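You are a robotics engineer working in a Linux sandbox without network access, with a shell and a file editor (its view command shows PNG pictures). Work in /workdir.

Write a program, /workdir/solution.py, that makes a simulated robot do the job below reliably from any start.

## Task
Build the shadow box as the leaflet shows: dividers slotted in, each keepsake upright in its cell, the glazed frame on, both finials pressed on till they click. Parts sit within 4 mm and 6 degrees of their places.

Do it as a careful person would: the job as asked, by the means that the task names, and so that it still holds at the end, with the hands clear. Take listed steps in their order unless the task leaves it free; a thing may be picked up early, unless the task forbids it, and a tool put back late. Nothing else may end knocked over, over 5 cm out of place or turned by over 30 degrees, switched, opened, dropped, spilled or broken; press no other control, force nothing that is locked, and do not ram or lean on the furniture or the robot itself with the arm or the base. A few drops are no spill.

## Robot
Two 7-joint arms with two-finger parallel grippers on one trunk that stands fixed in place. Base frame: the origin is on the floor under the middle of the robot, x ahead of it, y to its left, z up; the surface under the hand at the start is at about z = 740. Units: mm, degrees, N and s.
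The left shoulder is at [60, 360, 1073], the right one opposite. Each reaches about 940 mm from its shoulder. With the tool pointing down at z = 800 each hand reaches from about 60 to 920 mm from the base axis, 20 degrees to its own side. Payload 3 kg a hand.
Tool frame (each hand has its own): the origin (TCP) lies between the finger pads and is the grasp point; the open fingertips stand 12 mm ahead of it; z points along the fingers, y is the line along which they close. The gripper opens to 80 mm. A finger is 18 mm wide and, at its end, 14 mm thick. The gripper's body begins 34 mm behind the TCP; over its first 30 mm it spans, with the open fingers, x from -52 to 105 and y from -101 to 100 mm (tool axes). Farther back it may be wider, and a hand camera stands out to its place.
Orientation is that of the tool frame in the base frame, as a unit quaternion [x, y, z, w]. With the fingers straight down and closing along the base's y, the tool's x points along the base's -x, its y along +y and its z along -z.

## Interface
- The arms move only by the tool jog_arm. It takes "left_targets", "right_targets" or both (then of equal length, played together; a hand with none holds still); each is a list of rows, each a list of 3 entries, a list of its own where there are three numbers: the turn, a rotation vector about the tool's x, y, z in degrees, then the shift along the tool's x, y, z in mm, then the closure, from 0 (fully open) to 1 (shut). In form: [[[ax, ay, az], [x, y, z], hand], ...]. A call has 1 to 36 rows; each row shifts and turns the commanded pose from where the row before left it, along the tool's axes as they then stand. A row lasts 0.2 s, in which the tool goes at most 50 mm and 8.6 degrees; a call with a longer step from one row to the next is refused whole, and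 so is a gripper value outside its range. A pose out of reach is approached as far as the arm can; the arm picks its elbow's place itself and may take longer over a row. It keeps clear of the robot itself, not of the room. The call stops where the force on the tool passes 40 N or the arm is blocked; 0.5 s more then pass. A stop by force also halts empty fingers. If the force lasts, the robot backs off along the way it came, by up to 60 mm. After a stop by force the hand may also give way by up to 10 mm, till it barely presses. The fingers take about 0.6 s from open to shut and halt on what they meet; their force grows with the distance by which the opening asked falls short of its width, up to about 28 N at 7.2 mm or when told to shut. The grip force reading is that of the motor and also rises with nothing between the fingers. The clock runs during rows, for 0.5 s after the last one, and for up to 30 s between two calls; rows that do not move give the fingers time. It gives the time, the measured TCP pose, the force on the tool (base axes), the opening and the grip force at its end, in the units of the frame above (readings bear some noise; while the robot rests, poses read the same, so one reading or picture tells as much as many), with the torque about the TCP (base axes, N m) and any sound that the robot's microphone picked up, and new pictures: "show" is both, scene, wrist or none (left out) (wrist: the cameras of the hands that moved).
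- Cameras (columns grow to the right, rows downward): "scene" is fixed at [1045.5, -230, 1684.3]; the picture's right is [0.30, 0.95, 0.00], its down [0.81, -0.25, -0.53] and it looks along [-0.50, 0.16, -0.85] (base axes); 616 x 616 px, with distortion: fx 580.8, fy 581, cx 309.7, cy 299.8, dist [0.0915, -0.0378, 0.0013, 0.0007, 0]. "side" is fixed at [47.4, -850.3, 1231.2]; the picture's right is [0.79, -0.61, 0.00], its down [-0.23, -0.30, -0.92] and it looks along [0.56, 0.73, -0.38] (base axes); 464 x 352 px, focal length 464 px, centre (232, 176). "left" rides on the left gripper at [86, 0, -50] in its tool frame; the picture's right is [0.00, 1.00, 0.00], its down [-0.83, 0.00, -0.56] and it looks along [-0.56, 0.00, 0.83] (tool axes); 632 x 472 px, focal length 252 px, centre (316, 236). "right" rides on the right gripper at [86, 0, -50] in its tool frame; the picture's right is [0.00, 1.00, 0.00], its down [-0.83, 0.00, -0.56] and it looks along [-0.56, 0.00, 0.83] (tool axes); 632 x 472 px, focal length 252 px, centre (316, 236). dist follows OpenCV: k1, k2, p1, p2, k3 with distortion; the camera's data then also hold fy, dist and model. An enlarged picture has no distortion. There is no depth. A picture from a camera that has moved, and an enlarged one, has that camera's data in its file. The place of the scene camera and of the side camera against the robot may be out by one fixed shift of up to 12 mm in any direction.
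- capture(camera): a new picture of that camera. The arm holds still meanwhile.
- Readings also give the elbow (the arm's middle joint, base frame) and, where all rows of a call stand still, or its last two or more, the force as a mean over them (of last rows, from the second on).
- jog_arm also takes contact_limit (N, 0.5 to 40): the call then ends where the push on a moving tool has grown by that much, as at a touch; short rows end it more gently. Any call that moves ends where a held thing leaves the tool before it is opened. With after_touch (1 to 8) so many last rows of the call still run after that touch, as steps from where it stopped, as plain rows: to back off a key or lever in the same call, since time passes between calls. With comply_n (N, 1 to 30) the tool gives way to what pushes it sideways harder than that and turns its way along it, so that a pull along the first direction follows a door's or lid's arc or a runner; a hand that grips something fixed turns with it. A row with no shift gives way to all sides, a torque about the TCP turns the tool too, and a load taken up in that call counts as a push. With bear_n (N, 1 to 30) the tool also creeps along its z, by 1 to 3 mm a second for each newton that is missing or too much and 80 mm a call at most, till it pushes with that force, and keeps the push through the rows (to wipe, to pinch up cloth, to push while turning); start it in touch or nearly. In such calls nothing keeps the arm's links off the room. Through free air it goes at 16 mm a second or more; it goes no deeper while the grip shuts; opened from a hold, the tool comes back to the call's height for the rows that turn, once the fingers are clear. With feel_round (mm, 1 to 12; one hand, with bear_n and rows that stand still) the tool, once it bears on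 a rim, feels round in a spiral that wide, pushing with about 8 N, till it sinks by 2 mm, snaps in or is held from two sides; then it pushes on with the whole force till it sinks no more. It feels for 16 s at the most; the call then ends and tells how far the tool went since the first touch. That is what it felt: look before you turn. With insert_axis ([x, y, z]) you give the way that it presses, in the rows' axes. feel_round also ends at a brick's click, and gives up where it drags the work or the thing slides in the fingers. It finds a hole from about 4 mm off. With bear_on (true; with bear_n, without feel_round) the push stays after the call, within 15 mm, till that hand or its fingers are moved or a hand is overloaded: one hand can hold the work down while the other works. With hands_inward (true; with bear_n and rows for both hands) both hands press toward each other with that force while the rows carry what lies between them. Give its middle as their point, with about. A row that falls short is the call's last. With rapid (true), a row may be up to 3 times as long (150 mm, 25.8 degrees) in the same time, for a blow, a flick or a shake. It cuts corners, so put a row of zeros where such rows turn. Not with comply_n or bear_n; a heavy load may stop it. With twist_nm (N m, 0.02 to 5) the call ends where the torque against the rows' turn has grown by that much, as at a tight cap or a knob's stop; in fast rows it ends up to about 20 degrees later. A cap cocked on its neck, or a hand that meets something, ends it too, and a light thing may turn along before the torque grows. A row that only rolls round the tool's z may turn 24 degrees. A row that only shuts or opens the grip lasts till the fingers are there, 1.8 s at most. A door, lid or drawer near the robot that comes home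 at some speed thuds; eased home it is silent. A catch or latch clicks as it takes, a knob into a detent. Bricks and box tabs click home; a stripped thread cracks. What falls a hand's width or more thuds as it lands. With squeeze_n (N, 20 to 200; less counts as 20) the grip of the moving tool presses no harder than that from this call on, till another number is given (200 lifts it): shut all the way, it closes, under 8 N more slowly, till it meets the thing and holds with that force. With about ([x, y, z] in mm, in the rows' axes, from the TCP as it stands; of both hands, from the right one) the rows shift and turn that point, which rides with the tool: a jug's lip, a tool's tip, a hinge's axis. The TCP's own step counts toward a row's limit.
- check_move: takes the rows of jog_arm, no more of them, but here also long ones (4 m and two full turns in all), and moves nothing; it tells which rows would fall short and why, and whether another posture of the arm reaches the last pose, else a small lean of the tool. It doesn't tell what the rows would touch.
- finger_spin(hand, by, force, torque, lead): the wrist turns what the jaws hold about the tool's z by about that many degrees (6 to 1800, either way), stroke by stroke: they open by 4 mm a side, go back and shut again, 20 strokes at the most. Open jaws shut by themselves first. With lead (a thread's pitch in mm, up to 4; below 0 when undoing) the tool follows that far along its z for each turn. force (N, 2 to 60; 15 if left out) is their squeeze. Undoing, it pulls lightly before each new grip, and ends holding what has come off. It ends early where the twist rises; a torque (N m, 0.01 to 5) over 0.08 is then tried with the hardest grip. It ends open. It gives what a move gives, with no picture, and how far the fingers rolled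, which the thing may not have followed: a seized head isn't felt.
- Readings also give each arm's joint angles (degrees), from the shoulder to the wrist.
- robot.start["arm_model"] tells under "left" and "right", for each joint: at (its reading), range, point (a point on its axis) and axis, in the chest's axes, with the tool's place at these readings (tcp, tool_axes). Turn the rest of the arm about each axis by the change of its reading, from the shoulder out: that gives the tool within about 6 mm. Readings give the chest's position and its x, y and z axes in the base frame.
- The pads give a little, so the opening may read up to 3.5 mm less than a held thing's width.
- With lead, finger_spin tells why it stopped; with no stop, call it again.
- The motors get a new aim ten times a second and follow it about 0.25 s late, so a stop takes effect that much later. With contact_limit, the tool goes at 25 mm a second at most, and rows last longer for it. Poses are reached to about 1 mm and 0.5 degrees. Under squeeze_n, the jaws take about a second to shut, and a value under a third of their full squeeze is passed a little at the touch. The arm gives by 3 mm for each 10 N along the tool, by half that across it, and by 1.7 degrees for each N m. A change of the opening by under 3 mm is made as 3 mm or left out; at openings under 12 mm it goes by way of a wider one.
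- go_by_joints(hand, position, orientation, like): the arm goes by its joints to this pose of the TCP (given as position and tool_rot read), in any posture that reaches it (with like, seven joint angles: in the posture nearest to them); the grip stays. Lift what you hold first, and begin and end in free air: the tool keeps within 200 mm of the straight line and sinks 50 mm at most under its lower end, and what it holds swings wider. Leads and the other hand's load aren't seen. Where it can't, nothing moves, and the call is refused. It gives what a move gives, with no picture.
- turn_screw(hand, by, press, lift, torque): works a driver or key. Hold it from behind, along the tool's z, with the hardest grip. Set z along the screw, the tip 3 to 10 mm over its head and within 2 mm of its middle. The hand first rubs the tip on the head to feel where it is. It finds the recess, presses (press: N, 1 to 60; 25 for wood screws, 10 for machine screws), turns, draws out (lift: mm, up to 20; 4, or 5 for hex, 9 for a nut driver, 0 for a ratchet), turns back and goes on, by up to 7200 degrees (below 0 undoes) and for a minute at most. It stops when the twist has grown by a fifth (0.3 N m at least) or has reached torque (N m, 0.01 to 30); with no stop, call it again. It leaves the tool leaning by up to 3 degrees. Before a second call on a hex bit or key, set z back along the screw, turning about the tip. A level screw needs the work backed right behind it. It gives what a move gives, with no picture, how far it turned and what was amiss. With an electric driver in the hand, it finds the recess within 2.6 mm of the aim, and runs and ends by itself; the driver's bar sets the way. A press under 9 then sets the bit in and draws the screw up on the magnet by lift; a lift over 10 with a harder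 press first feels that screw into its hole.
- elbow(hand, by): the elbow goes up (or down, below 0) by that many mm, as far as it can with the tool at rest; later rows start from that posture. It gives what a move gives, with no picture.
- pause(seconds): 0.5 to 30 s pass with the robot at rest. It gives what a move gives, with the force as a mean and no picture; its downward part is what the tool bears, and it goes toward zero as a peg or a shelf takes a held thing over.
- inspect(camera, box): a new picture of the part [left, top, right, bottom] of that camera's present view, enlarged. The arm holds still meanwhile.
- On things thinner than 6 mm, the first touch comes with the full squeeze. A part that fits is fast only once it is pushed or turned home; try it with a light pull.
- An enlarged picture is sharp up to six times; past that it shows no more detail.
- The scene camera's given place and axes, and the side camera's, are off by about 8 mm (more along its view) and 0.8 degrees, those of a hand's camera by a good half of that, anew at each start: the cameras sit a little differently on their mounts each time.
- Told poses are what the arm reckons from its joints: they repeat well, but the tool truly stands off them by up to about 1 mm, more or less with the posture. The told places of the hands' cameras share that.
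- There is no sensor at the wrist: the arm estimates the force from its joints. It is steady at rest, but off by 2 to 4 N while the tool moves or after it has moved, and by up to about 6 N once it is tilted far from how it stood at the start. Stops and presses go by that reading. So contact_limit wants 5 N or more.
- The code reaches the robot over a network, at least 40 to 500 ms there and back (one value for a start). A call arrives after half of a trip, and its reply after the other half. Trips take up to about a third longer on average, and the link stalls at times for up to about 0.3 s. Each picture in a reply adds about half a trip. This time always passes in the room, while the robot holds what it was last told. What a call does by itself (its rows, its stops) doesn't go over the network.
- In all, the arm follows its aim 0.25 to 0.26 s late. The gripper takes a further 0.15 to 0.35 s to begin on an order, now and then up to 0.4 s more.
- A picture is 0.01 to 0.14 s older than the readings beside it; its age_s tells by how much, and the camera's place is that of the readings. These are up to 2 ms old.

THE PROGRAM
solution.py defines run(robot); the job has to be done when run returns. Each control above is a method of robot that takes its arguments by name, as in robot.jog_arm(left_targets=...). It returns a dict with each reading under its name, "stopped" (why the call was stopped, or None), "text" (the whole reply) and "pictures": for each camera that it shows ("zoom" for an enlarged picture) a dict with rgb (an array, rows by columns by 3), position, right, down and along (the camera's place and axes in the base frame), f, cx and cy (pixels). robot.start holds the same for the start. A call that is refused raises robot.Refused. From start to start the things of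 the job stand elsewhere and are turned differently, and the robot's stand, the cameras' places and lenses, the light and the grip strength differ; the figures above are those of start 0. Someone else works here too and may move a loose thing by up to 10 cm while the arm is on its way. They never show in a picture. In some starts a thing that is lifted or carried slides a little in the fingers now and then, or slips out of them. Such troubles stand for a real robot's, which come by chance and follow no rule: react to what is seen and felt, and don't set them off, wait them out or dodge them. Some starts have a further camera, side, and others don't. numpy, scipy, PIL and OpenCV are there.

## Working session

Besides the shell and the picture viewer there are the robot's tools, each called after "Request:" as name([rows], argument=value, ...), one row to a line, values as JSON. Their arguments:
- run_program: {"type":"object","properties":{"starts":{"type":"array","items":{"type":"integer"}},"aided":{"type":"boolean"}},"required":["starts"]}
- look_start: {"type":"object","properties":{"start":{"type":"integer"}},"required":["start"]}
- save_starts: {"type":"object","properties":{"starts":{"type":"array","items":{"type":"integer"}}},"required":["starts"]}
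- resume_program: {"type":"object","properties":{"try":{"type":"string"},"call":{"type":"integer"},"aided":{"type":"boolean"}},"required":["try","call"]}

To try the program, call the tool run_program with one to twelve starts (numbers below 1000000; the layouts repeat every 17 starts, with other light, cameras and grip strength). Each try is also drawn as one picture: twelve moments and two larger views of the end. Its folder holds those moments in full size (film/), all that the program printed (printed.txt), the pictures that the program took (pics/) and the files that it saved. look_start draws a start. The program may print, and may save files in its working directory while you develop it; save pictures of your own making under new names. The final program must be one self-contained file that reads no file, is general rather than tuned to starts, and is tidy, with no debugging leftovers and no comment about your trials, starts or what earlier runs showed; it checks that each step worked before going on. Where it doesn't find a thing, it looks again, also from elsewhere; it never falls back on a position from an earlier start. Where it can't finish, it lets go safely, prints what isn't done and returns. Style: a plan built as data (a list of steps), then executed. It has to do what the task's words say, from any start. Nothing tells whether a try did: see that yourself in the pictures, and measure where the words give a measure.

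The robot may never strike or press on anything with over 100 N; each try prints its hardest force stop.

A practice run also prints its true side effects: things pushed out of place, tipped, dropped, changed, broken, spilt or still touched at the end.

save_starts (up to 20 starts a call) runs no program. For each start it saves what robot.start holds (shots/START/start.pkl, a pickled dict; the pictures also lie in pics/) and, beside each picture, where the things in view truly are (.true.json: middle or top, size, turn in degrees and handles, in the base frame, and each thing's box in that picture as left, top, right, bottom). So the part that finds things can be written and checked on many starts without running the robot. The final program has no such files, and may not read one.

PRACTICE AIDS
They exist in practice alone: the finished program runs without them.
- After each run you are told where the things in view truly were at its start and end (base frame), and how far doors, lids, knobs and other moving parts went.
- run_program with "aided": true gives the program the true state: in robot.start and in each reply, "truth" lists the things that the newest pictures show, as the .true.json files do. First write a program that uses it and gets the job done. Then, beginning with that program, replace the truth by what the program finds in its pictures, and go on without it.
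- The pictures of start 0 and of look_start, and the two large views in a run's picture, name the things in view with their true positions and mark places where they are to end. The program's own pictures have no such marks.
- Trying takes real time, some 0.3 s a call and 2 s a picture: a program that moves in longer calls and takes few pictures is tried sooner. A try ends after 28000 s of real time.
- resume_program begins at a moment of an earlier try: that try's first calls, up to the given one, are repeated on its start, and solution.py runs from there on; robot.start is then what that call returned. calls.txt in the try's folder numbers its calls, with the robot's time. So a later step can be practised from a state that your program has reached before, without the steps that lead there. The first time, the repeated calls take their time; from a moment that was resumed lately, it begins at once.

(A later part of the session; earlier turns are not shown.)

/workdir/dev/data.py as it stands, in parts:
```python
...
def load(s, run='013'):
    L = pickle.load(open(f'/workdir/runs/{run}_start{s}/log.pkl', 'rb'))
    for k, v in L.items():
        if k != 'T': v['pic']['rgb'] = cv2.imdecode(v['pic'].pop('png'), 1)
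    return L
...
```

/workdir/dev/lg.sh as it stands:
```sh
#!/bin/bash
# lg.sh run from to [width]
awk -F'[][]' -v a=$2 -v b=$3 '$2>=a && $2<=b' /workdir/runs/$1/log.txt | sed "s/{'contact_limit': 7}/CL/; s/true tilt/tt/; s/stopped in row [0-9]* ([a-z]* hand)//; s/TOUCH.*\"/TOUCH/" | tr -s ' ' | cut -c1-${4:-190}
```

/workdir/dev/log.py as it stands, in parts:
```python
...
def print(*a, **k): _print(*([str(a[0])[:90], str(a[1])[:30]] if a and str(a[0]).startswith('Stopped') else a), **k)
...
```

Request:
run_program(starts=[193,194,195,196,197,198,199,200,201,202,203,204])

```text
start 193: the program ran to its end; ended at 620 s after 301 calls; force stops 0; side effects: none; picture: runs/049_start193/film.png
truly, at the start (base frame, mm): shadow box case middle [500.0, -50.0, 774.0], turned -90.0 degrees; long teal divider middle [494.0, 220.0, 766.0], turned -90.0 degrees; short yellow divider middle [562.0, 220.0, 766.0], turned -90.0 degrees; long teal divider middle [528.0, 220.0, 766.0], turned -90.0 degrees; short yellow divider middle [596.0, 220.0, 766.0], turned -90.0 degrees; red cotton reel middle [315.0, -377.0, 760.0], turned 155.0 degrees; white watch face middle [455.0, 380.0, 750.0], turned -46.0 degrees; tiny green ink bottle middle [254.0, 222.0, 752.0], turned -26.0 degrees; orange toadstool middle [348.0, 338.0, 761.0], turned 159.0 degrees; pink cast rose middle [277.0, -116.0, 753.0], turned 162.0 degrees; blue thimble middle [577.0, 89.0, 759.0], turned 42.0 degrees; gold cog middle [318.0, -38.0, 754.0], turned 88.0 degrees; purple china knob middle [310.0, 124.0, 759.0], turned -148.0 degrees; small brown nest middle [367.0, 222.0, 760.0], turned -79.0 degrees; glazed gold frame middle [510.0, -325.0, 754.0], turned -90.0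 degrees; black finial middle [368.0, -141.0, 756.0], turned -93.0 degrees
truly, at the end (base frame, mm): shadow box case middle [498.0, -50.0, 774.0], turned -90.0 degrees; long teal divider middle [459.0, -50.0, 767.0], turned -90.0 degrees; short yellow divider middle [489.0, -84.0, 767.0], turned 0.0 degrees; long teal divider middle [517.0, -50.0, 767.0], turned -90.0 degrees; short yellow divider middle [488.0, -17.0, 767.0], turned 0.0 degrees; red cotton reel middle [315.0, -377.0, 760.0], turned 155.0 degrees; white watch face middle [455.0, 380.0, 750.0], turned -46.0 degrees; tiny green ink bottle middle [410.0, 143.0, 760.0], turned -100.0 degrees; orange toadstool middle [348.0, 338.0, 761.0], turned 159.0 degrees; pink cast rose middle [277.0, -116.0, 753.0], turned 162.0 degrees; blue thimble middle [577.0, 89.0, 759.0], turned 42.0 degrees; gold cog middle [318.0, -38.0, 754.0], turned 88.0 degrees; purple china knob middle [310.0, 124.0, 759.0], turned -148.0 degrees; small brown nest middle [367.0, 222.0, 760.0], turned -79.0 degrees; glazed gold frame middle [510.0, -325.0, 754.0], turned -90.0 degrees; black finial middle [368.0, -141.0, 756.0], turned -93.0 degrees
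Stopped: the right hand fell short. Not done: stand in the ink bottle at (66
The hands are not parked: the right hand fell short.
856s cpu 87s n 301 241:aside ink bottle; 263:right hand fell short; 269:right hand fell short; 272:right hand fell short; 275:right hand fell short; 278:right hand fell short; 281:right hand fell short; 284:right hand fell short; 287:right hand fell short; 290:right hand fell short; 293:right hand fell short; 296:right hand fell short; 298:right h

start 194: the program ran to its end; ended at 1401 s after 855 calls; force stops 0; side effects: none; picture: runs/049_start194/film.png
truly, at the start (base frame, mm): shadow box case middle [600.0, 0.0, 774.0], turned -90.0 degrees; long teal divider middle [594.0, 270.0, 766.0], turned -90.0 degrees; short yellow divider middle [662.0, 270.0, 766.0], turned -90.0 degrees; long teal divider middle [628.0, 270.0, 766.0], turned -90.0 degrees; short yellow divider middle [696.0, 270.0, 766.0], turned -90.0 degrees; red cotton reel middle [370.0, 57.0, 756.0], turned -87.0 degrees; white watch face middle [380.0, 293.0, 752.0], turned 73.0 degrees; tiny green ink bottle middle [418.0, 224.0, 760.0], turned -128.0 degrees; orange toadstool middle [433.0, 172.0, 761.0], turned 165.0 degrees; pink cast rose middle [386.0, -335.0, 757.0], turned 98.0 degrees; blue thimble middle [581.0, 446.0, 749.0], turned -1.0 degrees; gold cog middle [646.0, -167.0, 754.0], turned 123.0 degrees; purple china knob middle [510.0, -146.0, 759.0], turned -110.0 degrees; small brown nest middle [523.0, 155.0, 760.0], turned -88.0 degrees; glazed gold frame middle [649.0, -356.0, 754.0], turned -158.0 degrees; black finial middle [427.0, -181.0, 756.0], turned -141.0 degrees
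truly, at the end (base frame, mm): shadow box case middle [599.0, 3.0, 774.0], turned -91.0 degrees; long teal divider middle [561.0, 3.0, 767.0], turned -90.0 degrees; short yellow divider middle [590.0, -31.0, 767.0], turned -1.0 degrees; long teal divider middle [619.0, 2.0, 767.0], turned -90.0 degrees; short yellow divider middle [589.0, 37.0, 767.0], turned -1.0 degrees; red cotton reel middle [648.0, 66.0, 766.0], turned -88.0 degrees; white watch face middle [648.0, 1.0, 759.0], turned 108.0 degrees; tiny green ink bottle middle [646.0, -64.0, 766.0], turned -130.0 degrees; orange toadstool middle [591.0, 69.0, 767.0], turned -159.0 degrees; pink cast rose middle [590.0, 2.0, 763.0], turned 134.0 degrees; blue thimble middle [589.0, -64.0, 765.0], turned 147.0 degrees; gold cog middle [532.0, 69.0, 760.0], turned 122.0 degrees; purple china knob middle [532.0, 4.0, 765.0], turned -129.0 degrees; small brown nest middle [532.0, -63.0, 766.0], turned -84.0 degrees; glazed gold frame middle [589.0, 4.0, 788.0], turned -91.0 degrees; black finial middle [591.0, 106.0, 803.0], turned -142.0 degrees
1536s cpu 135s n 855 378:aside thimble

start 195: the program ran to its end; ended at 1622 s after 917 calls; force stops 0; side effects: none; picture: runs/049_start195/film.png
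truly, at the start (base frame, mm): shadow box case middle [650.0, -50.0, 774.0], turned -90.0 degrees; long teal divider middle [644.0, 220.0, 766.0], turned -90.0 degrees; short yellow divider middle [712.0, 220.0, 766.0], turned -90.0 degrees; long teal divider middle [678.0, 220.0, 766.0], turned -90.0 degrees; short yellow divider middle [746.0, 220.0, 766.0], turned -90.0 degrees; red cotton reel middle [426.0, 29.0, 758.0], turned -137.0 degrees; white watch face middle [541.0, 235.0, 753.0], turned 14.0 degrees; tiny green ink bottle middle [466.0, 187.0, 760.0], turned -132.0 degrees; orange toadstool middle [497.0, 108.0, 761.0], turned -108.0 degrees; pink cast rose middle [436.0, -288.0, 757.0], turned -119.0 degrees; blue thimble middle [457.0, 273.0, 759.0], turned -120.0 degrees; gold cog middle [419.0, -114.0, 750.0], turned 152.0 degrees; purple china knob middle [447.0, -52.0, 759.0], turned -89.0 degrees; small brown nest middle [493.0, 326.0, 760.0], turned 117.0 degrees; glazed gold frame middle [638.0, -349.0, 754.0], turned -4.0 degrees; black finial middle [425.0, -336.0, 748.0], turned 60.0 degrees
truly, at the end (base frame, mm): shadow box case middle [652.0, -54.0, 774.0], turned -91.0 degrees; long teal divider middle [613.0, -53.0, 767.0], turned -91.0 degrees; short yellow divider middle [642.0, -20.0, 767.0], turned -1.0 degrees; long teal divider middle [671.0, -54.0, 767.0], turned -91.0 degrees; short yellow divider middle [642.0, -88.0, 767.0], turned -1.0 degrees; red cotton reel middle [702.0, 11.0, 766.0], turned -123.0 degrees; white watch face middle [700.0, -55.0, 759.0], turned 13.0 degrees; tiny green ink bottle middle [698.0, -122.0, 766.0], turned -134.0 degrees; orange toadstool middle [643.0, 11.0, 767.0], turned -73.0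 degrees; pink cast rose middle [640.0, -55.0, 763.0], turned -85.0 degrees; blue thimble middle [641.0, -121.0, 765.0], turned -85.0 degrees; gold cog middle [585.0, 12.0, 760.0], turned 155.0 degrees; purple china knob middle [583.0, -54.0, 765.0], turned -54.0 degrees; small brown nest middle [582.0, -118.0, 766.0], turned 115.0 degrees; glazed gold frame middle [642.0, -55.0, 788.0], turned 89.0 degrees; black finial middle [644.0, 49.0, 803.0], turned 64.0 degrees
1788s cpu 219s n 917 744:aside finial; 774:aside finial

start 196: the program ran to its end; ended at 1545 s after 820 calls; force stops 0; side effects: none; picture: runs/049_start196/film.png
truly, at the start (base frame, mm): shadow box case middle [649.0, 0.0, 774.0], turned -90.0 degrees; long teal divider middle [644.0, 270.0, 766.0], turned -90.0 degrees; short yellow divider middle [712.0, 270.0, 766.0], turned -90.0 degrees; long teal divider middle [678.0, 270.0, 766.0], turned -90.0 degrees; short yellow divider middle [746.0, 270.0, 766.0], turned -90.0 degrees; red cotton reel middle [490.0, -70.0, 760.0], turned -90.0 degrees; white watch face middle [501.0, 303.0, 753.0], turned 93.0 degrees; tiny green ink bottle middle [540.0, 395.0, 760.0], turned 80.0 degrees; orange toadstool middle [659.0, 403.0, 761.0], turned 79.0 degrees; pink cast rose middle [420.0, -25.0, 749.0], turned 149.0 degrees; blue thimble middle [422.0, 164.0, 751.0], turned -88.0 degrees; gold cog middle [444.0, 62.0, 754.0], turned 139.0 degrees; purple china knob middle [463.0, -167.0, 759.0], turned 104.0 degrees; small brown nest middle [481.0, 200.0, 760.0], turned 103.0 degrees; glazed gold frame middle [660.0, -275.0, 754.0], turned -90.0 degrees; black finial middle [613.0, -130.0, 756.0], turned 179.0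 degrees
truly, at the end (base frame, mm): shadow box case middle [653.0, -1.0, 774.0], turned -89.0 degrees; long teal divider middle [615.0, -1.0, 767.0], turned -89.0 degrees; short yellow divider middle [644.0, -34.0, 767.0], turned 1.0 degrees; long teal divider middle [672.0, 0.0, 767.0], turned -89.0 degrees; short yellow divider middle [643.0, 33.0, 767.0], turned 1.0 degrees; red cotton reel middle [700.0, 66.0, 766.0], turned -88.0 degrees; white watch face middle [701.0, 0.0, 759.0], turned 94.0 degrees; tiny green ink bottle middle [703.0, -65.0, 766.0], turned 87.0 degrees; orange toadstool middle [641.0, 66.0, 767.0], turned 43.0 degrees; pink cast rose middle [643.0, -2.0, 763.0], turned 115.0 degrees; blue thimble middle [645.0, -66.0, 765.0], turned -123.0 degrees; gold cog middle [583.0, 65.0, 760.0], turned 140.0 degrees; purple china knob middle [585.0, -1.0, 765.0], turned 69.0 degrees; small brown nest middle [587.0, -68.0, 766.0], turned 104.0 degrees; glazed gold frame middle [644.0, 0.0, 788.0], turned -89.0 degrees; black finial middle [646.0, -104.0, 803.0], turned 105.0 degrees
1542s cpu 104s n 820 242:ink bottle has been moved

start 197: the program ran to its end; ended at 1350 s after 865 calls; force stops 0; side effects: none; picture: runs/049_start197/film.png
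truly, at the start (base frame, mm): shadow box case middle [550.0, 0.0, 774.0], turned -90.0 degrees; long teal divider middle [544.0, 270.0, 766.0], turned -90.0 degrees; short yellow divider middle [612.0, 270.0, 766.0], turned -90.0 degrees; long teal divider middle [578.0, 270.0, 766.0], turned -90.0 degrees; short yellow divider middle [646.0, 270.0, 766.0], turned -90.0 degrees; red cotton reel middle [324.0, -238.0, 757.0], turned 108.0 degrees; white watch face middle [426.0, 231.0, 753.0], turned -76.0 degrees; tiny green ink bottle middle [398.0, 411.0, 760.0], turned -159.0 degrees; orange toadstool middle [405.0, 299.0, 761.0], turned 177.0 degrees; pink cast rose middle [414.0, -343.0, 757.0], turned -35.0 degrees; blue thimble middle [453.0, 360.0, 759.0], turned 41.0 degrees; gold cog middle [325.0, 45.0, 751.0], turned -32.0 degrees; purple china knob middle [408.0, 159.0, 759.0], turned -41.0 degrees; small brown nest middle [343.0, 301.0, 760.0], turned -34.0 degrees; glazed gold frame middle [560.0, -275.0, 754.0], turned -90.0 degrees; black finial middle [349.0, -327.0, 756.0], turned 26.0 degrees
truly, at the end (base frame, mm): shadow box case middle [550.0, -5.0, 774.0], turned -90.0 degrees; long teal divider middle [511.0, -5.0, 767.0], turned -89.0 degrees; short yellow divider middle [540.0, -38.0, 767.0], turned 0.0 degrees; long teal divider middle [569.0, -5.0, 767.0], turned -90.0 degrees; short yellow divider middle [540.0, 28.0, 767.0], turned 0.0 degrees; red cotton reel middle [598.0, 61.0, 766.0], turned 103.0 degrees; white watch face middle [599.0, -5.0, 759.0], turned -75.0 degrees; tiny green ink bottle middle [599.0, -71.0, 766.0], turned -160.0 degrees; orange toadstool middle [540.0, 61.0, 767.0], turned 140.0 degrees; pink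 cast rose middle [540.0, -5.0, 763.0], turned -72.0 degrees; blue thimble middle [542.0, -73.0, 765.0], turned 7.0 degrees; gold cog middle [481.0, 60.0, 760.0], turned -29.0 degrees; purple china knob middle [482.0, -6.0, 765.0], turned -77.0 degrees; small brown nest middle [484.0, -73.0, 766.0], turned -34.0 degrees; glazed gold frame middle [541.0, -4.0, 788.0], turned -90.0 degrees; black finial middle [540.0, 98.0, 803.0], turned 21.0 degrees
1431s cpu 112s n 865 467:slide; U

start 198: the program ran to its end; ended at 1324 s after 846 calls; force stops 0; side effects: none; picture: runs/049_start198/film.png
truly, at the start (base frame, mm): shadow box case middle [550.0, -50.0, 774.0], turned -90.0 degrees; long teal divider middle [544.0, 220.0, 766.0], turned -90.0 degrees; short yellow divider middle [612.0, 220.0, 766.0], turned -90.0 degrees; long teal divider middle [578.0, 220.0, 766.0], turned -90.0 degrees; short yellow divider middle [646.0, 220.0, 766.0], turned -90.0 degrees; red cotton reel middle [325.0, -267.0, 757.0], turned 97.0 degrees; white watch face middle [361.0, 153.0, 753.0], turned -153.0 degrees; tiny green ink bottle middle [391.0, -1.0, 760.0], turned -13.0 degrees; orange toadstool middle [521.0, 353.0, 761.0], turned -159.0 degrees; pink cast rose middle [343.0, -53.0, 757.0], turned -156.0 degrees; blue thimble middle [387.0, 284.0, 759.0], turned -58.0 degrees; gold cog middle [447.0, 169.0, 754.0], turned 52.0 degrees; purple china knob middle [337.0, 47.0, 759.0], turned 90.0 degrees; small brown nest middle [437.0, 336.0, 760.0], turned 109.0 degrees; glazed gold frame middle [560.0, -325.0, 754.0], turned -90.0 degrees; black finial middle [372.0, -147.0, 756.0], turned 91.0 degrees
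truly, at the end (base frame, mm): shadow box case middle [549.0, -49.0, 774.0], turned -89.0 degrees; long teal divider middle [510.0, -49.0, 767.0], turned -89.0 degrees; short yellow divider middle [539.0, -83.0, 767.0], turned 1.0 degrees; long teal divider middle [568.0, -48.0, 767.0], turned -89.0 degrees; short yellow divider middle [540.0, -15.0, 767.0], turned 1.0 degrees; red cotton reel middle [595.0, 18.0, 766.0], turned 100.0 degrees; white watch face middle [597.0, -48.0, 759.0], turned -151.0 degrees; tiny green ink bottle middle [599.0, -113.0, 766.0], turned -12.0 degrees; orange toadstool middle [539.0, 16.0, 767.0], turned 166.0 degrees; pink cast rose middle [538.0, -47.0, 763.0], turned 168.0 degrees; blue thimble middle [539.0, -115.0, 765.0], turned -92.0 degrees; gold cog middle [480.0, 14.0, 760.0], turned 54.0 degrees; purple china knob middle [480.0, -49.0, 765.0], turned 55.0 degrees; small brown nest middle [483.0, -116.0, 766.0], turned 106.0 degrees; glazed gold frame middle [539.0, -48.0, 788.0], turned -89.0 degrees; black finial middle [541.0, -152.0, 803.0], turned 92.0 degrees
1421s cpu 116s n 846 525:nest has been moved

start 199: the program ran to its end; ended at 2203 s after 1472 calls; force stops 0; side effects: none; picture: runs/049_start199/film.png
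truly, at the start (base frame, mm): shadow box case middle [500.0, 0.0, 774.0], turned -90.0 degrees; long teal divider middle [494.0, 270.0, 766.0], turned -90.0 degrees; short yellow divider middle [562.0, 270.0, 766.0], turned -90.0 degrees; long teal divider middle [528.0, 270.0, 766.0], turned -90.0 degrees; short yellow divider middle [596.0, 270.0, 766.0], turned -90.0 degrees; red cotton reel middle [287.0, 45.0, 760.0], turned -84.0 degrees; white watch face middle [310.0, 122.0, 753.0], turned -96.0 degrees; tiny green ink bottle middle [507.0, 431.0, 756.0], turned 13.0 degrees; orange toadstool middle [373.0, 396.0, 761.0], turned 35.0 degrees; pink cast rose middle [308.0, -95.0, 757.0], turned -170.0 degrees; blue thimble middle [318.0, 263.0, 759.0], turned 176.0 degrees; gold cog middle [357.0, 314.0, 754.0], turned -165.0 degrees; purple china knob middle [411.0, 183.0, 759.0], turned -5.0 degrees; small brown nest middle [569.0, 403.0, 760.0], turned 20.0 degrees; glazed gold frame middle [510.0, -275.0, 754.0], turned -90.0 degrees; black finial middle [355.0, 0.0, 756.0], turned 108.0 degrees
truly, at the end (base frame, mm): shadow box case middle [500.0, -2.0, 774.0], turned -90.0 degrees; long teal divider middle [462.0, -2.0, 767.0], turned -90.0 degrees; short yellow divider middle [490.0, -35.0, 767.0], turned 0.0 degrees; long teal divider middle [520.0, -2.0, 767.0], turned -90.0 degrees; short yellow divider middle [491.0, 30.0, 767.0], turned 0.0 degrees; red cotton reel middle [549.0, 66.0, 766.0], turned -60.0 degrees; white watch face middle [549.0, -4.0, 759.0], turned -98.0 degrees; tiny green ink bottle middle [548.0, -68.0, 766.0], turned 105.0 degrees; orange toadstool middle [492.0, 74.0, 767.0], turned 2.0 degrees; pink cast rose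 middle [489.0, -3.0, 763.0], turned 156.0 degrees; blue thimble middle [489.0, -68.0, 765.0], turned 120.0 degrees; gold cog middle [435.0, 76.0, 760.0], turned -167.0 degrees; purple china knob middle [434.0, 10.0, 765.0], turned -43.0 degrees; small brown nest middle [433.0, -59.0, 766.0], turned 16.0 degrees; glazed gold frame middle [511.0, -275.0, 754.0], turned -90.0 degrees; black finial middle [355.0, 0.0, 756.0], turned 108.0 degrees
Stopped: it did not come to rest in its place. Not done: stand in the toadstool at (-66
2351s cpu 272s n 1472 339:stopped in row 5 (left hand): held thing; 370:aside cotton reel; 509:stopped in row 4 (left hand): held thing; 869:redo glazed; 902:redo ink bo; 947:redo watch ; 954:slide; 975:redo cotton; 982:slide; 1005:slide; 1023:slide; 1040:slide; 1061:slide; 1079:slide; 1096:slide; 1117:slide; 1135:redo thimbl; 1142:slide; 1202:redo r

start 200: the program ran to its end; ended at 1535 s after 800 calls; force stops 0; side effects: none; picture: runs/049_start200/film.png
truly, at the start (base frame, mm): shadow box case middle [700.0, 0.0, 774.0], turned -90.0 degrees; long teal divider middle [694.0, 270.0, 766.0], turned -90.0 degrees; short yellow divider middle [762.0, 270.0, 766.0], turned -90.0 degrees; long teal divider middle [728.0, 270.0, 766.0], turned -90.0 degrees; short yellow divider middle [796.0, 270.0, 766.0], turned -90.0 degrees; red cotton reel middle [476.0, -135.0, 758.0], turned 108.0 degrees; white watch face middle [616.0, 162.0, 753.0], turned 162.0 degrees; tiny green ink bottle middle [577.0, 325.0, 760.0], turned -152.0 degrees; orange toadstool middle [638.0, 351.0, 761.0], turned 25.0 degrees; pink cast rose middle [476.0, -227.0, 753.0], turned 171.0 degrees; blue thimble middle [731.0, 412.0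, 759.0], turned -4.0 degrees; gold cog middle [630.0, 244.0, 754.0], turned -176.0 degrees; purple china knob middle [640.0, -215.0, 759.0], turned -176.0 degrees; small brown nest middle [473.0, 111.0, 756.0], turned -85.0 degrees; glazed gold frame middle [717.0, -370.0, 754.0], turned 14.0 degrees; black finial middle [471.0, -46.0, 748.0], turned -2.0 degrees
truly, at the end (base frame, mm): shadow box case middle [696.0, 3.0, 774.0], turned -90.0 degrees; long teal divider middle [658.0, 3.0, 767.0], turned -90.0 degrees; short yellow divider middle [687.0, -31.0, 767.0], turned 0.0 degrees; long teal divider middle [716.0, 3.0, 767.0], turned -90.0 degrees; short yellow divider middle [688.0, 36.0, 767.0], turned -1.0 degrees; red cotton reel middle [745.0, 69.0, 766.0], turned 108.0 degrees; white watch face middle [745.0, 3.0, 759.0], turned 161.0 degrees; tiny green ink bottle middle [745.0, -64.0, 766.0], turned -153.0 degrees; orange toadstool middle [687.0, 69.0, 767.0], turned 61.0 degrees; pink cast rose middle [686.0, 3.0, 763.0], turned 171.0 degrees; gold cog middle [630.0, 70.0, 760.0], turned -177.0 degrees; purple china knob middle [629.0, 4.0, 765.0], turned -140.0 degrees; small brown nest middle [628.0, -64.0, 766.0], turned -85.0 degrees; glazed gold frame middle [686.0, 4.0, 788.0], turned 90.0 degrees; black finial middle [686.0, -100.0, 803.0], turned -3.0 degrees; black finial middle [688.0, 106.0, 803.0], turned -67.0 degrees
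1544s cpu 109s n 800

start 201: the program ran to its end; ended at 1337 s after 810 calls; force stops 0; side effects: none; picture: runs/049_start201/film.png
truly, at the start (base frame, mm): shadow box case middle [500.0, 0.0, 774.0], turned -90.0 degrees; long teal divider middle [494.0, 270.0, 766.0], turned -90.0 degrees; short yellow divider middle [562.0, 270.0, 766.0], turned -90.0 degrees; long teal divider middle [528.0, 270.0, 766.0], turned -90.0 degrees; short yellow divider middle [596.0, 270.0, 766.0], turned -90.0 degrees; red cotton reel middle [275.0, 45.0, 757.0], turned -97.0 degrees; white watch face middle [297.0, 174.0, 753.0], turned -135.0 degrees; tiny green ink bottle middle [345.0, 394.0, 760.0], turned -46.0 degrees; orange toadstool middle [573.0, 144.0, 761.0], turned -66.0 degrees; pink cast rose middle [289.0, -57.0, 757.0], turned -141.0 degrees; blue thimble middle [365.0, 66.0, 759.0], turned 123.0 degrees; gold cog middle [350.0, 256.0, 754.0], turned -130.0 degrees; purple china knob middle [423.0, 236.0, 759.0], turned -9.0 degrees; small brown nest middle [361.0, 177.0, 760.0], turned 180.0 degrees; glazed gold frame middle [510.0, -275.0, 754.0], turned -90.0 degrees; black finial middle [373.0, -228.0, 756.0], turned 16.0 degrees
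truly, at the end (base frame, mm): shadow box case middle [498.0, -2.0, 774.0], turned -90.0 degrees; long teal divider middle [518.0, -2.0, 767.0], turned -90.0 degrees; short yellow divider middle [489.0, -36.0, 767.0], turned 0.0 degrees; long teal divider middle [459.0, -2.0, 767.0], turned -90.0 degrees; short yellow divider middle [489.0, 31.0, 767.0], turned 0.0 degrees; red cotton reel middle [547.0, 63.0, 766.0], turned -99.0 degrees; white watch face middle [546.0, -4.0, 759.0], turned -137.0 degrees; tiny green ink bottle middle [545.0, -69.0, 766.0], turned -45.0 degrees; orange toadstool middle [489.0, 62.0, 767.0], turned -67.0 degrees; pink cast rose middle [488.0, -4.0, 763.0], turned -103.0 degrees; blue thimble middle [488.0, -70.0, 765.0], turned 159.0 degrees; gold cog middle [431.0, 62.0, 760.0], turned -131.0 degrees; purple china knob middle [431.0, -3.0, 765.0], turned 26.0 degrees; small brown nest middle [430.0, -69.0, 766.0], turned 180.0 degrees; glazed gold frame middle [489.0, -3.0, 788.0], turned -91.0 degrees; black finial middle [488.0, -105.0, 803.0], turned 18.0 degrees
1418s cpu 111s n 810

start 202: the program ran to its end; ended at 1660 s after 826 calls; force stops 0; side effects: none; picture: runs/049_start202/film.png
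truly, at the start (base frame, mm): shadow box case middle [750.0, -50.0, 774.0], turned -90.0 degrees; long teal divider middle [744.0, 220.0, 766.0], turned -90.0 degrees; short yellow divider middle [812.0, 220.0, 766.0], turned -90.0 degrees; long teal divider middle [778.0, 220.0, 766.0], turned -90.0 degrees; short yellow divider middle [846.0, 220.0, 766.0], turned -90.0 degrees; red cotton reel middle [595.0, 133.0, 760.0], turned -78.0 degrees; white watch face middle [594.0, 308.0, 753.0], turned -47.0 degrees; tiny green ink bottle middle [522.0, 113.0, 756.0], turned 82.0 degrees; orange toadstool middle [580.0, 248.0, 761.0], turned -15.0 degrees; pink cast rose middle [605.0, 80.0, 757.0], turned -5.0 degrees; blue thimble middle [630.0, 249.0, 759.0], turned -50.0 degrees; gold cog middle [565.0, 4.0, 754.0], turned 45.0 degrees; purple china knob middle [522.0, -300.0, 755.0], turned -83.0 degrees; small brown nest middle [677.0, 302.0, 760.0], turned -86.0 degrees; glazed gold frame middle [741.0, -386.0, 754.0], turned -102.0 degrees; black finial middle [751.0, -186.0, 756.0], turned -179.0 degrees
truly, at the end (base frame, mm): shadow box case middle [752.0, -48.0, 774.0], turned -89.0 degrees; long teal divider middle [713.0, -48.0, 767.0], turned -89.0 degrees; short yellow divider middle [743.0, -81.0, 767.0], turned 1.0 degrees; long teal divider middle [771.0, -48.0, 767.0], turned -89.0 degrees; short yellow divider middle [741.0, -14.0, 767.0], turned 1.0 degrees; red cotton reel middle [797.0, 20.0, 766.0], turned -77.0 degrees; white watch face middle [800.0, -48.0, 759.0], turned -11.0 degrees; tiny green ink bottle middle [801.0, -112.0, 766.0], turned 80.0 degrees; orange toadstool middle [740.0, 19.0, 767.0], turned -50.0 degrees;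 pink cast rose middle [741.0, -47.0, 763.0], turned -40.0 degrees; blue thimble middle [742.0, -113.0, 765.0], turned -67.0 degrees; gold cog middle [684.0, 18.0, 760.0], turned 45.0 degrees; purple china knob middle [684.0, -48.0, 765.0], turned -116.0 degrees; small brown nest middle [685.0, -115.0, 766.0], turned -84.0 degrees; glazed gold frame middle [743.0, -47.0, 788.0], turned -89.0 degrees; black finial middle [744.0, -151.0, 803.0], turned 93.0 degrees
1601s cpu 105s n 826

start 203: the program ran to its end; ended at 1928 s after 1013 calls; force stops 0; side effects: none; picture: runs/049_start203/film.png
truly, at the start (base frame, mm): shadow box case middle [750.0, 50.0, 774.0], turned -90.0 degrees; long teal divider middle [744.0, 320.0, 766.0], turned -90.0 degrees; short yellow divider middle [812.0, 320.0, 766.0], turned -90.0 degrees; long teal divider middle [778.0, 320.0, 766.0], turned -90.0 degrees; short yellow divider middle [846.0, 320.0, 766.0], turned -90.0 degrees; red cotton reel middle [543.0, 72.0, 760.0], turned 98.0 degrees; white watch face middle [600.0, 76.0, 753.0], turned -29.0 degrees; tiny green ink bottle middle [524.0, 158.0, 756.0], turned 84.0 degrees; orange toadstool middle [649.0, 528.0, 753.0], turned 1.0 degrees; pink cast rose middle [589.0, -260.0, 757.0], turned -127.0 degrees; blue thimble middle [693.0, 483.0, 751.0], turned -147.0 degrees; gold cog middle [530.0, 285.0, 752.0], turned 103.0 degrees; purple china knob middle [619.0, 275.0, 759.0], turned -149.0 degrees; small brown nest middle [633.0, 355.0, 760.0], turned 93.0 degrees; glazed gold frame middle [760.0, -225.0, 754.0], turned -90.0 degrees; black finial middle [587.0, -23.0, 756.0], turned -44.0 degrees
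truly, at the end (base frame, mm): shadow box case middle [744.0, 50.0, 774.0], turned -87.0 degrees; long teal divider middle [706.0, 48.0, 767.0], turned -87.0 degrees; short yellow divider middle [736.0, 16.0, 767.0], turned 3.0 degrees; long teal divider middle [764.0, 51.0, 767.0], turned -88.0 degrees; short yellow divider middle [733.0, 83.0, 767.0], turned 3.0 degrees; red cotton reel middle [790.0, 118.0, 766.0], turned 101.0 degrees; white watch face middle [793.0, 53.0, 759.0], turned -27.0 degrees; tiny green ink bottle middle [794.0, -13.0, 766.0], turned 87.0 degrees; orange toadstool middle [730.0, 114.0, 767.0], turned 113.0 degrees; pink cast rose middle [734.0, 49.0, 763.0], turned -161.0 degrees; blue thimble middle [735.0, -16.0, 765.0], turned -137.0 degrees; gold cog middle [673.0, 111.0, 760.0], turned 103.0 degrees; purple china knob middle [676.0, 45.0, 765.0], turned 171.0 degrees; small brown nest middle [679.0, -20.0, 766.0], turned 97.0 degrees; glazed gold frame middle [734.0, 50.0, 788.0], turned -87.0 degrees; black finial middle [739.0, -53.0, 803.0], turned -40.0 degrees
1946s cpu 124s n 1013 518:aside toadstool; 521:relay; 810:redo glazed; 840:redo nest; 852:redo glazed

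start 204: the program ran to its end; ended at 1364 s after 803 calls; force stops 1, the hardest at 40 N; side effects: none; picture: runs/049_start204/film.png
truly, at the start (base frame, mm): shadow box case middle [650.0, -50.0, 774.0], turned -90.0 degrees; long teal divider middle [644.0, 220.0, 766.0], turned -90.0 degrees; short yellow divider middle [712.0, 220.0, 766.0], turned -90.0 degrees; long teal divider middle [678.0, 220.0, 766.0], turned -90.0 degrees; short yellow divider middle [746.0, 220.0, 766.0], turned -90.0 degrees; red cotton reel middle [448.0, 124.0, 760.0], turned -81.0 degrees; white watch face middle [521.0, 180.0, 753.0], turned -175.0 degrees; tiny green ink bottle middle [471.0, 337.0, 760.0], turned -143.0 degrees; orange toadstool middle [552.0, 320.0, 761.0], turned 178.0 degrees; pink cast rose middle [492.0, -105.0, 757.0], turned 73.0 degrees; blue thimble middle [466.0, 247.0, 759.0], turned 77.0 degrees; gold cog middle [421.0, -127.0, 751.0], turned 123.0 degrees; purple china knob middle [441.0, -229.0, 759.0], turned 149.0 degrees; small brown nest middle [426.0, 45.0, 757.0], turned -133.0 degrees; glazed gold frame middle [601.0, -415.0, 754.0], turned 90.0 degrees; black finial middle [565.0, -189.0, 756.0], turned 158.0 degrees
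truly, at the end (base frame, mm): shadow box case middle [651.0, -48.0, 774.0], turned -90.0 degrees; long teal divider middle [612.0, -49.0, 767.0], turned -90.0 degrees; short yellow divider middle [641.0, -82.0, 767.0], turned 0.0 degrees; long teal divider middle [670.0, -48.0, 767.0], turned -90.0 degrees; short yellow divider middle [641.0, -16.0, 767.0], turned 0.0 degrees; red cotton reel middle [699.0, 18.0, 766.0], turned -79.0 degrees; white watch face middle [699.0, -48.0, 759.0], turned -175.0 degrees; tiny green ink bottle middle [699.0, -114.0, 766.0], turned -142.0 degrees; orange toadstool middle [640.0, 18.0, 767.0], turned 143.0 degrees; pink cast rose middle [642.0, -49.0, 763.0], turned 37.0 degrees; blue thimble middle [641.0, -114.0, 765.0], turned 42.0 degrees; gold cog middle [583.0, 16.0, 760.0], turned 124.0 degrees; purple china knob middle [583.0, -49.0, 765.0], turned 113.0 degrees; small brown nest middle [585.0, -115.0, 766.0], turned -136.0 degrees; glazed gold frame middle [642.0, -48.0, 788.0], turned 90.0 degrees; black finial middle [642.0, -152.0, 803.0], turned 87.0 degrees
1494s cpu 108s n 803
```

```bash
cd /workdir; dev/lg.sh 049_start193 225 275 260 | grep -v -E 'edges|align' | head -40; python -c "
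import pickle
L=pickle.load(open('runs/049_start193/log.pkl','rb'))
for j in L['joints']:
    if 236<=j[0]<=272: print(j[0],j[1],j[2][0],j[3][0],j[3][2],j[3][3])
"; grep -n -B6 -A6 -i 'passed\|40 N\|force' runs/049_start204/log.txt | grep -v edges | cut -c1-260 | head -30
```

```text
[228] examined case [489.2 -51.1 748. ] yaw -89.5 tilt 0.0 
[233] examined short divider [488.8 -17.7 754. ] yaw -179.6 tilt 0.0 
[233] misplacement [0.5 0. ]
[233] STEP 4 stand in the ink bottle at (66, 58)
[241] round ink bottle [237, 239, 241] shift [-0.5 -0.9 -1.2] tilt 118 like [2.6 2.7 2.6] 
[241] round ink bottle [237, 239, 241] shift [-0.5 -0.9 -1.2] tilt 118 like [2.6 2.7 2.6] 
[241] examined ink bottle [265.5 222.3 757.1] yaw 3.6 tilt 117.7 
[241] misplacement [447.7 15.2]
[241] misplacement [447.7 15.2]
[241] ASIDE ink bottle
[244] transfer right cost 60.6 open 41 drop 0 grip [6. 0. 7.4] pick [256.2 221.7 759. ] [ 2. -31.6 0. 3.6] put [408.1 138.3 766.1] [-43.7 14.2 0. 72. ]
[249] shift_of ink bottle [ 0.2 -0.7]
[250] jog right CL [256.3, 221.7, 759.4] F [-1.1, 0.4, 0.8] w 40.9 []
[252] picked w 25.1 short [ 0.2 0. -0.3]
[259] jog right CL [408.6, 139.2, 764.8] F [1.4, 0.9, 1.3] w 25.1 []
[263] jog right {} [408.4, 138.6, 898.1] F [0.5, 0.2, -0.4] w 79.6 ['right hand out of reach, approached as far as the arm can: row 3 (row 3: the arm would meet the other arm; short by 33.0 mm and 0.0 degrees)']
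[263] SETBACK the right hand fell short
[266] check right hand would fall short: row 2, 3, 4 (row 2: the arm would meet the other arm; short by 83.0 mm and 40.0 degrees; another posture of the arm reaches the las
[267] check right hand would fall short: row 2, 3 (row 2: the arm would meet the other arm; short by 128.0 mm and 41.0 degrees; another posture of the arm reaches the last 
[268] check right hand would fall short: row 2, 3, 4, 5 (row 2: the arm would meet the other arm; short by 76.0 mm and 41.0 degrees; another posture of the arm reaches the 
[269] jog right {} [408.5, 138.6, 897.8] F [0.5, 0.0, -0.7] w 79.6 ['right hand out of reach, approached as far as the arm can: row 2 (row 2: the arm would meet the other arm; short by 26.0 mm and 0.0 degrees)']
[269] SETBACK the right hand fell short
[272] jog right {} [408.5, 138.6, 897.8] F [0.5, 0.0, -0.6] w 79.6 ['right hand out of reach, approached as far as the arm can: row 2 (row 2: the arm would meet the other arm; short by 26.0 mm and 0.0 degrees)']
[272] SETBACK the right hand fell short
[275] jog right {} [408.5, 138.6, 897.8] F [0.5, 0.0, -0.6] w 79.6 ['right hand out of reach, approached as far as the arm can: row 2 (row 2: the arm would meet the other arm; short by 26.0 mm and 0.0 degrees)']
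[275] SETBACK the right hand fell short
236 jog_arm [291.4, 272.2, 860.8] [589.3, -410.7, 951.4] [177.0, -368.0, 1378.1] [-1.0, 6.5, -4.5, 129.6, 0.5, 43.8, -5.7]
238 jog_arm [290.2, 223.3, 872.8] [589.3, -410.4, 951.5] [177.0, -368.0, 1378.1] [-1.0, 6.5, -4.4, 129.6, 0.5, 43.8, -5.7]
240 jog_arm [265.8, 140.7, 845.6] [589.2, -410.2, 951.5] [177.0, -368.0, 1378.1] [-1.0, 6.5, -4.4, 129.6, 0.5, 43.8, -5.6]
242 jog_arm [482.4, 320.9, 915.1] [589.3, -410.3, 951.5] [177.0, -368.0, 1378.1] [-1.0, 6.5, -4.4, 129.6, 0.5, 43.8, -5.7]
243 jog_arm [590.4, 411.0, 949.3] [589.3, -410.4, 951.5] [177.0, -368.0, 1378.1] [-1.0, 6.5, -4.4, 129.6, 0.5, 43.8, -5.7]
245 jog_arm [590.5, 410.7, 949.1] [242.0, 221.2, 782.1] [79.0, -102.9, 1273.9] [90.5, 37.8, -14.8, 114.3, -48.3, 29.6, 118.5]
246 jog_arm [590.5, 410.5, 949.1] [241.7, 220.4, 783.2] [78.2, -104.1, 1275.1] [90.9, 37.5, -15.2, 114.8, -48.9, 29.1, 119.3]
247 jog_arm [590.6, 410.5, 949.2] [241.4, 220.9, 781.9] [71.9, -102.0, 1273.0] [92.8, 38.1, -17.1, 114.7, -46.2, 28.5, 117.4]
248 jog_arm [590.5, 410.5, 949.2] [242.0, 220.6, 782.8] [67.2, -102.2, 1273.0] [94.5, 38.2, -18.8, 115.0, -44.5, 27.9, 116.3]
250 jog_arm [590.5, 410.5, 949.2] [256.3, 221.7, 759.4] [25.2, -83.0, 1242.2] [106.2, 46.1, -31.8, 114.7, -26.3, 20.3, 104.9]
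251 jog_arm [590.5, 410.5, 949.2] [256.4, 221.6, 759.3] [25.2, -83.0, 1242.2] [106.2, 46.1, -31.8, 114.7, -26.4, 20.2, 104.9]
252 jog_arm [590.5, 410.6, 949.1] [256.6, 221.9, 779.2] [17.9, -90.0, 1253.0] [108.5, 44.0, -34.0, 116.1, -23.5, 21.1, 101.9]
253 jog_arm [590.5, 410.5, 949.1] [408.5, 138.0, 828.6] [215.9, -85.9, 1156.9] [61.6, 60.6, -5.1, 59.9, -6.4, 104.3, -13.8]
254 jog_arm [590.5, 410.5, 949.2] [408.4, 138.0, 828.7] [215.9, -85.9, 1156.9] [61.6, 60.6, -5.1, 59.9, -6.4, 104.3, -13.8]
255 jog_arm [590.6, 410.5, 949.1] [408.0, 138.2, 797.6] [218.9, -82.0, 1139.1] [61.4, 63.8, -4.7, 58.6, -6.3, 102.3, -13.3]
256 jog_arm [590.5, 410.5, 949.2] [408.4, 139.3, 796.8] [219.1, -81.9, 1136.0] [61.4, 64.2, -4.7, 58.0, -6.3, 102.6, -13.4]
257 jog_arm [590.5, 410.5, 949.2] [408.0, 138.1, 797.4] [220.0, -83.1, 1138.0] [61.3, 63.9, -4.7, 58.4, -6.1, 102.5, -13.0]
258 jog_arm [590.6, 410.5, 949.1] [408.6, 138.9, 796.4] [220.1, -81.9, 1132.1] [61.3, 64.9, -4.7, 56.8, -6.4, 103.5, -13.5]
259 jog_arm [590.5, 410.5, 949.2] [408.6, 139.2, 764.8] [222.9, -78.9, 1109.0] [61.1, 69.0, -4.5, 54.1, -6.3, 102.2, -13.1]
260 jog_arm [590.6, 410.5, 949.2] [408.6, 139.3, 764.9] [222.9, -78.9, 1109.0] [61.1, 69.0, -4.5, 54.1, -6.3, 102.2, -13.1]
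261 jog_arm [590.5, 410.5, 949.2] [408.7, 138.8, 799.8] [220.0, -82.0, 1135.1] [61.2, 64.5, -4.4, 57.2, -6.7, 103.6, -13.4]
263 jog_arm [590.6, 410.6, 949.0] [408.4, 138.6, 898.1] [213.0, -94.8, 1187.1] [61.3, 55.0, -4.2, 59.5, -7.6, 110.5, -14.5]
264 jog_arm [590.5, 410.6, 949.2] [408.5, 138.6, 897.8] [213.0, -93.9, 1186.0] [61.3, 55.2, -4.2, 59.3, -7.6, 110.6, -14.5]
265 jog_arm [590.5, 410.6, 949.2] [408.5, 138.6, 897.8] [213.0, -93.9, 1186.0] [61.3, 55.2, -4.2, 59.3, -7.6, 110.6, -14.5]
269 jog_arm [590.5, 410.6, 949.2] [408.5, 138.6, 897.8] [213.0, -93.9, 1186.0] [61.3, 55.2, -4.2, 59.3, -7.6, 110.6, -14.5]
270 jog_arm [590.5, 410.6, 949.2] [408.5, 138.6, 897.8] [213.0, -93.9, 1186.0] [61.3, 55.2, -4.2, 59.3, -7.6, 110.6, -14.5]
271 jog_arm [590.5, 410.6, 949.1] [408.5, 138.6, 897.8] [213.0, -93.9, 1186.0] [61.3, 55.2, -4.2, 59.3, -7.6, 110.6, -14.5]
272 jog_arm [590.5, 410.6, 949.2] [408.5, 138.6, 897.8] [213.0, -93.9, 1186.0] [61.3, 55.2, -4.2, 59.3, -7.6, 110.6, -14.5]
401-[729]   examined finial [ 642.1 -153.5  796. ] yaw 0.0 tilt 0.0 
402-[729]   misplacement [1.8 1.5]
403-[731]     align [ 0.  -0.2 -0.1] [0.11, 0.34, -0.0, 0.11] aim [0. 0. 0.]
404-[732]       jog right {'contact_limit': 5} [643.9, -152.4, 825.1] F [-0.7, 0.8, 1.5] w 0.0 ["stopped in row 7 (right hand): TOUCH row's line, as far along as the tool got"]
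405-[733]       jog right {'bear_n': 20} [645.3, -151.3, 823.8] F [-3.0, 0.5, 19.2] w 0.0 []
406-[734]       jog right {'bear_n': 30} [645.3, -151.9, 823.5] F [-11.3, -3.4, 33.3] w 0.0 ['heard: snap']
407:[735]       jog right {} [645.8, -152.3, 823.8] F [-3.3, -0.9, 9.3] w 4.6 ['stopped in row 1 (right hand): the force on the tool passed its limit at 40 N (the readings are from after the stop); the commanded pose is now the measured one']
408-[735] STEP 15 press on the finial at (-103, 0)
409-[746]     round finial [738, 740, 742, 746] shift [-0.4 -2.7 -0.4] tilt 3 like [2.4 2.3 2.7 2.5] 
410-[746]     settle 4 [ 480.5 -344.7  748. ] yaw 0.0 tilt 0.0 up ratio 0.99
411-[746]   examined finial [ 480.5 -344.7  748. ] yaw 0.0 tilt 0.0 
412-[746]   misplacement [429.4  46.5]
```

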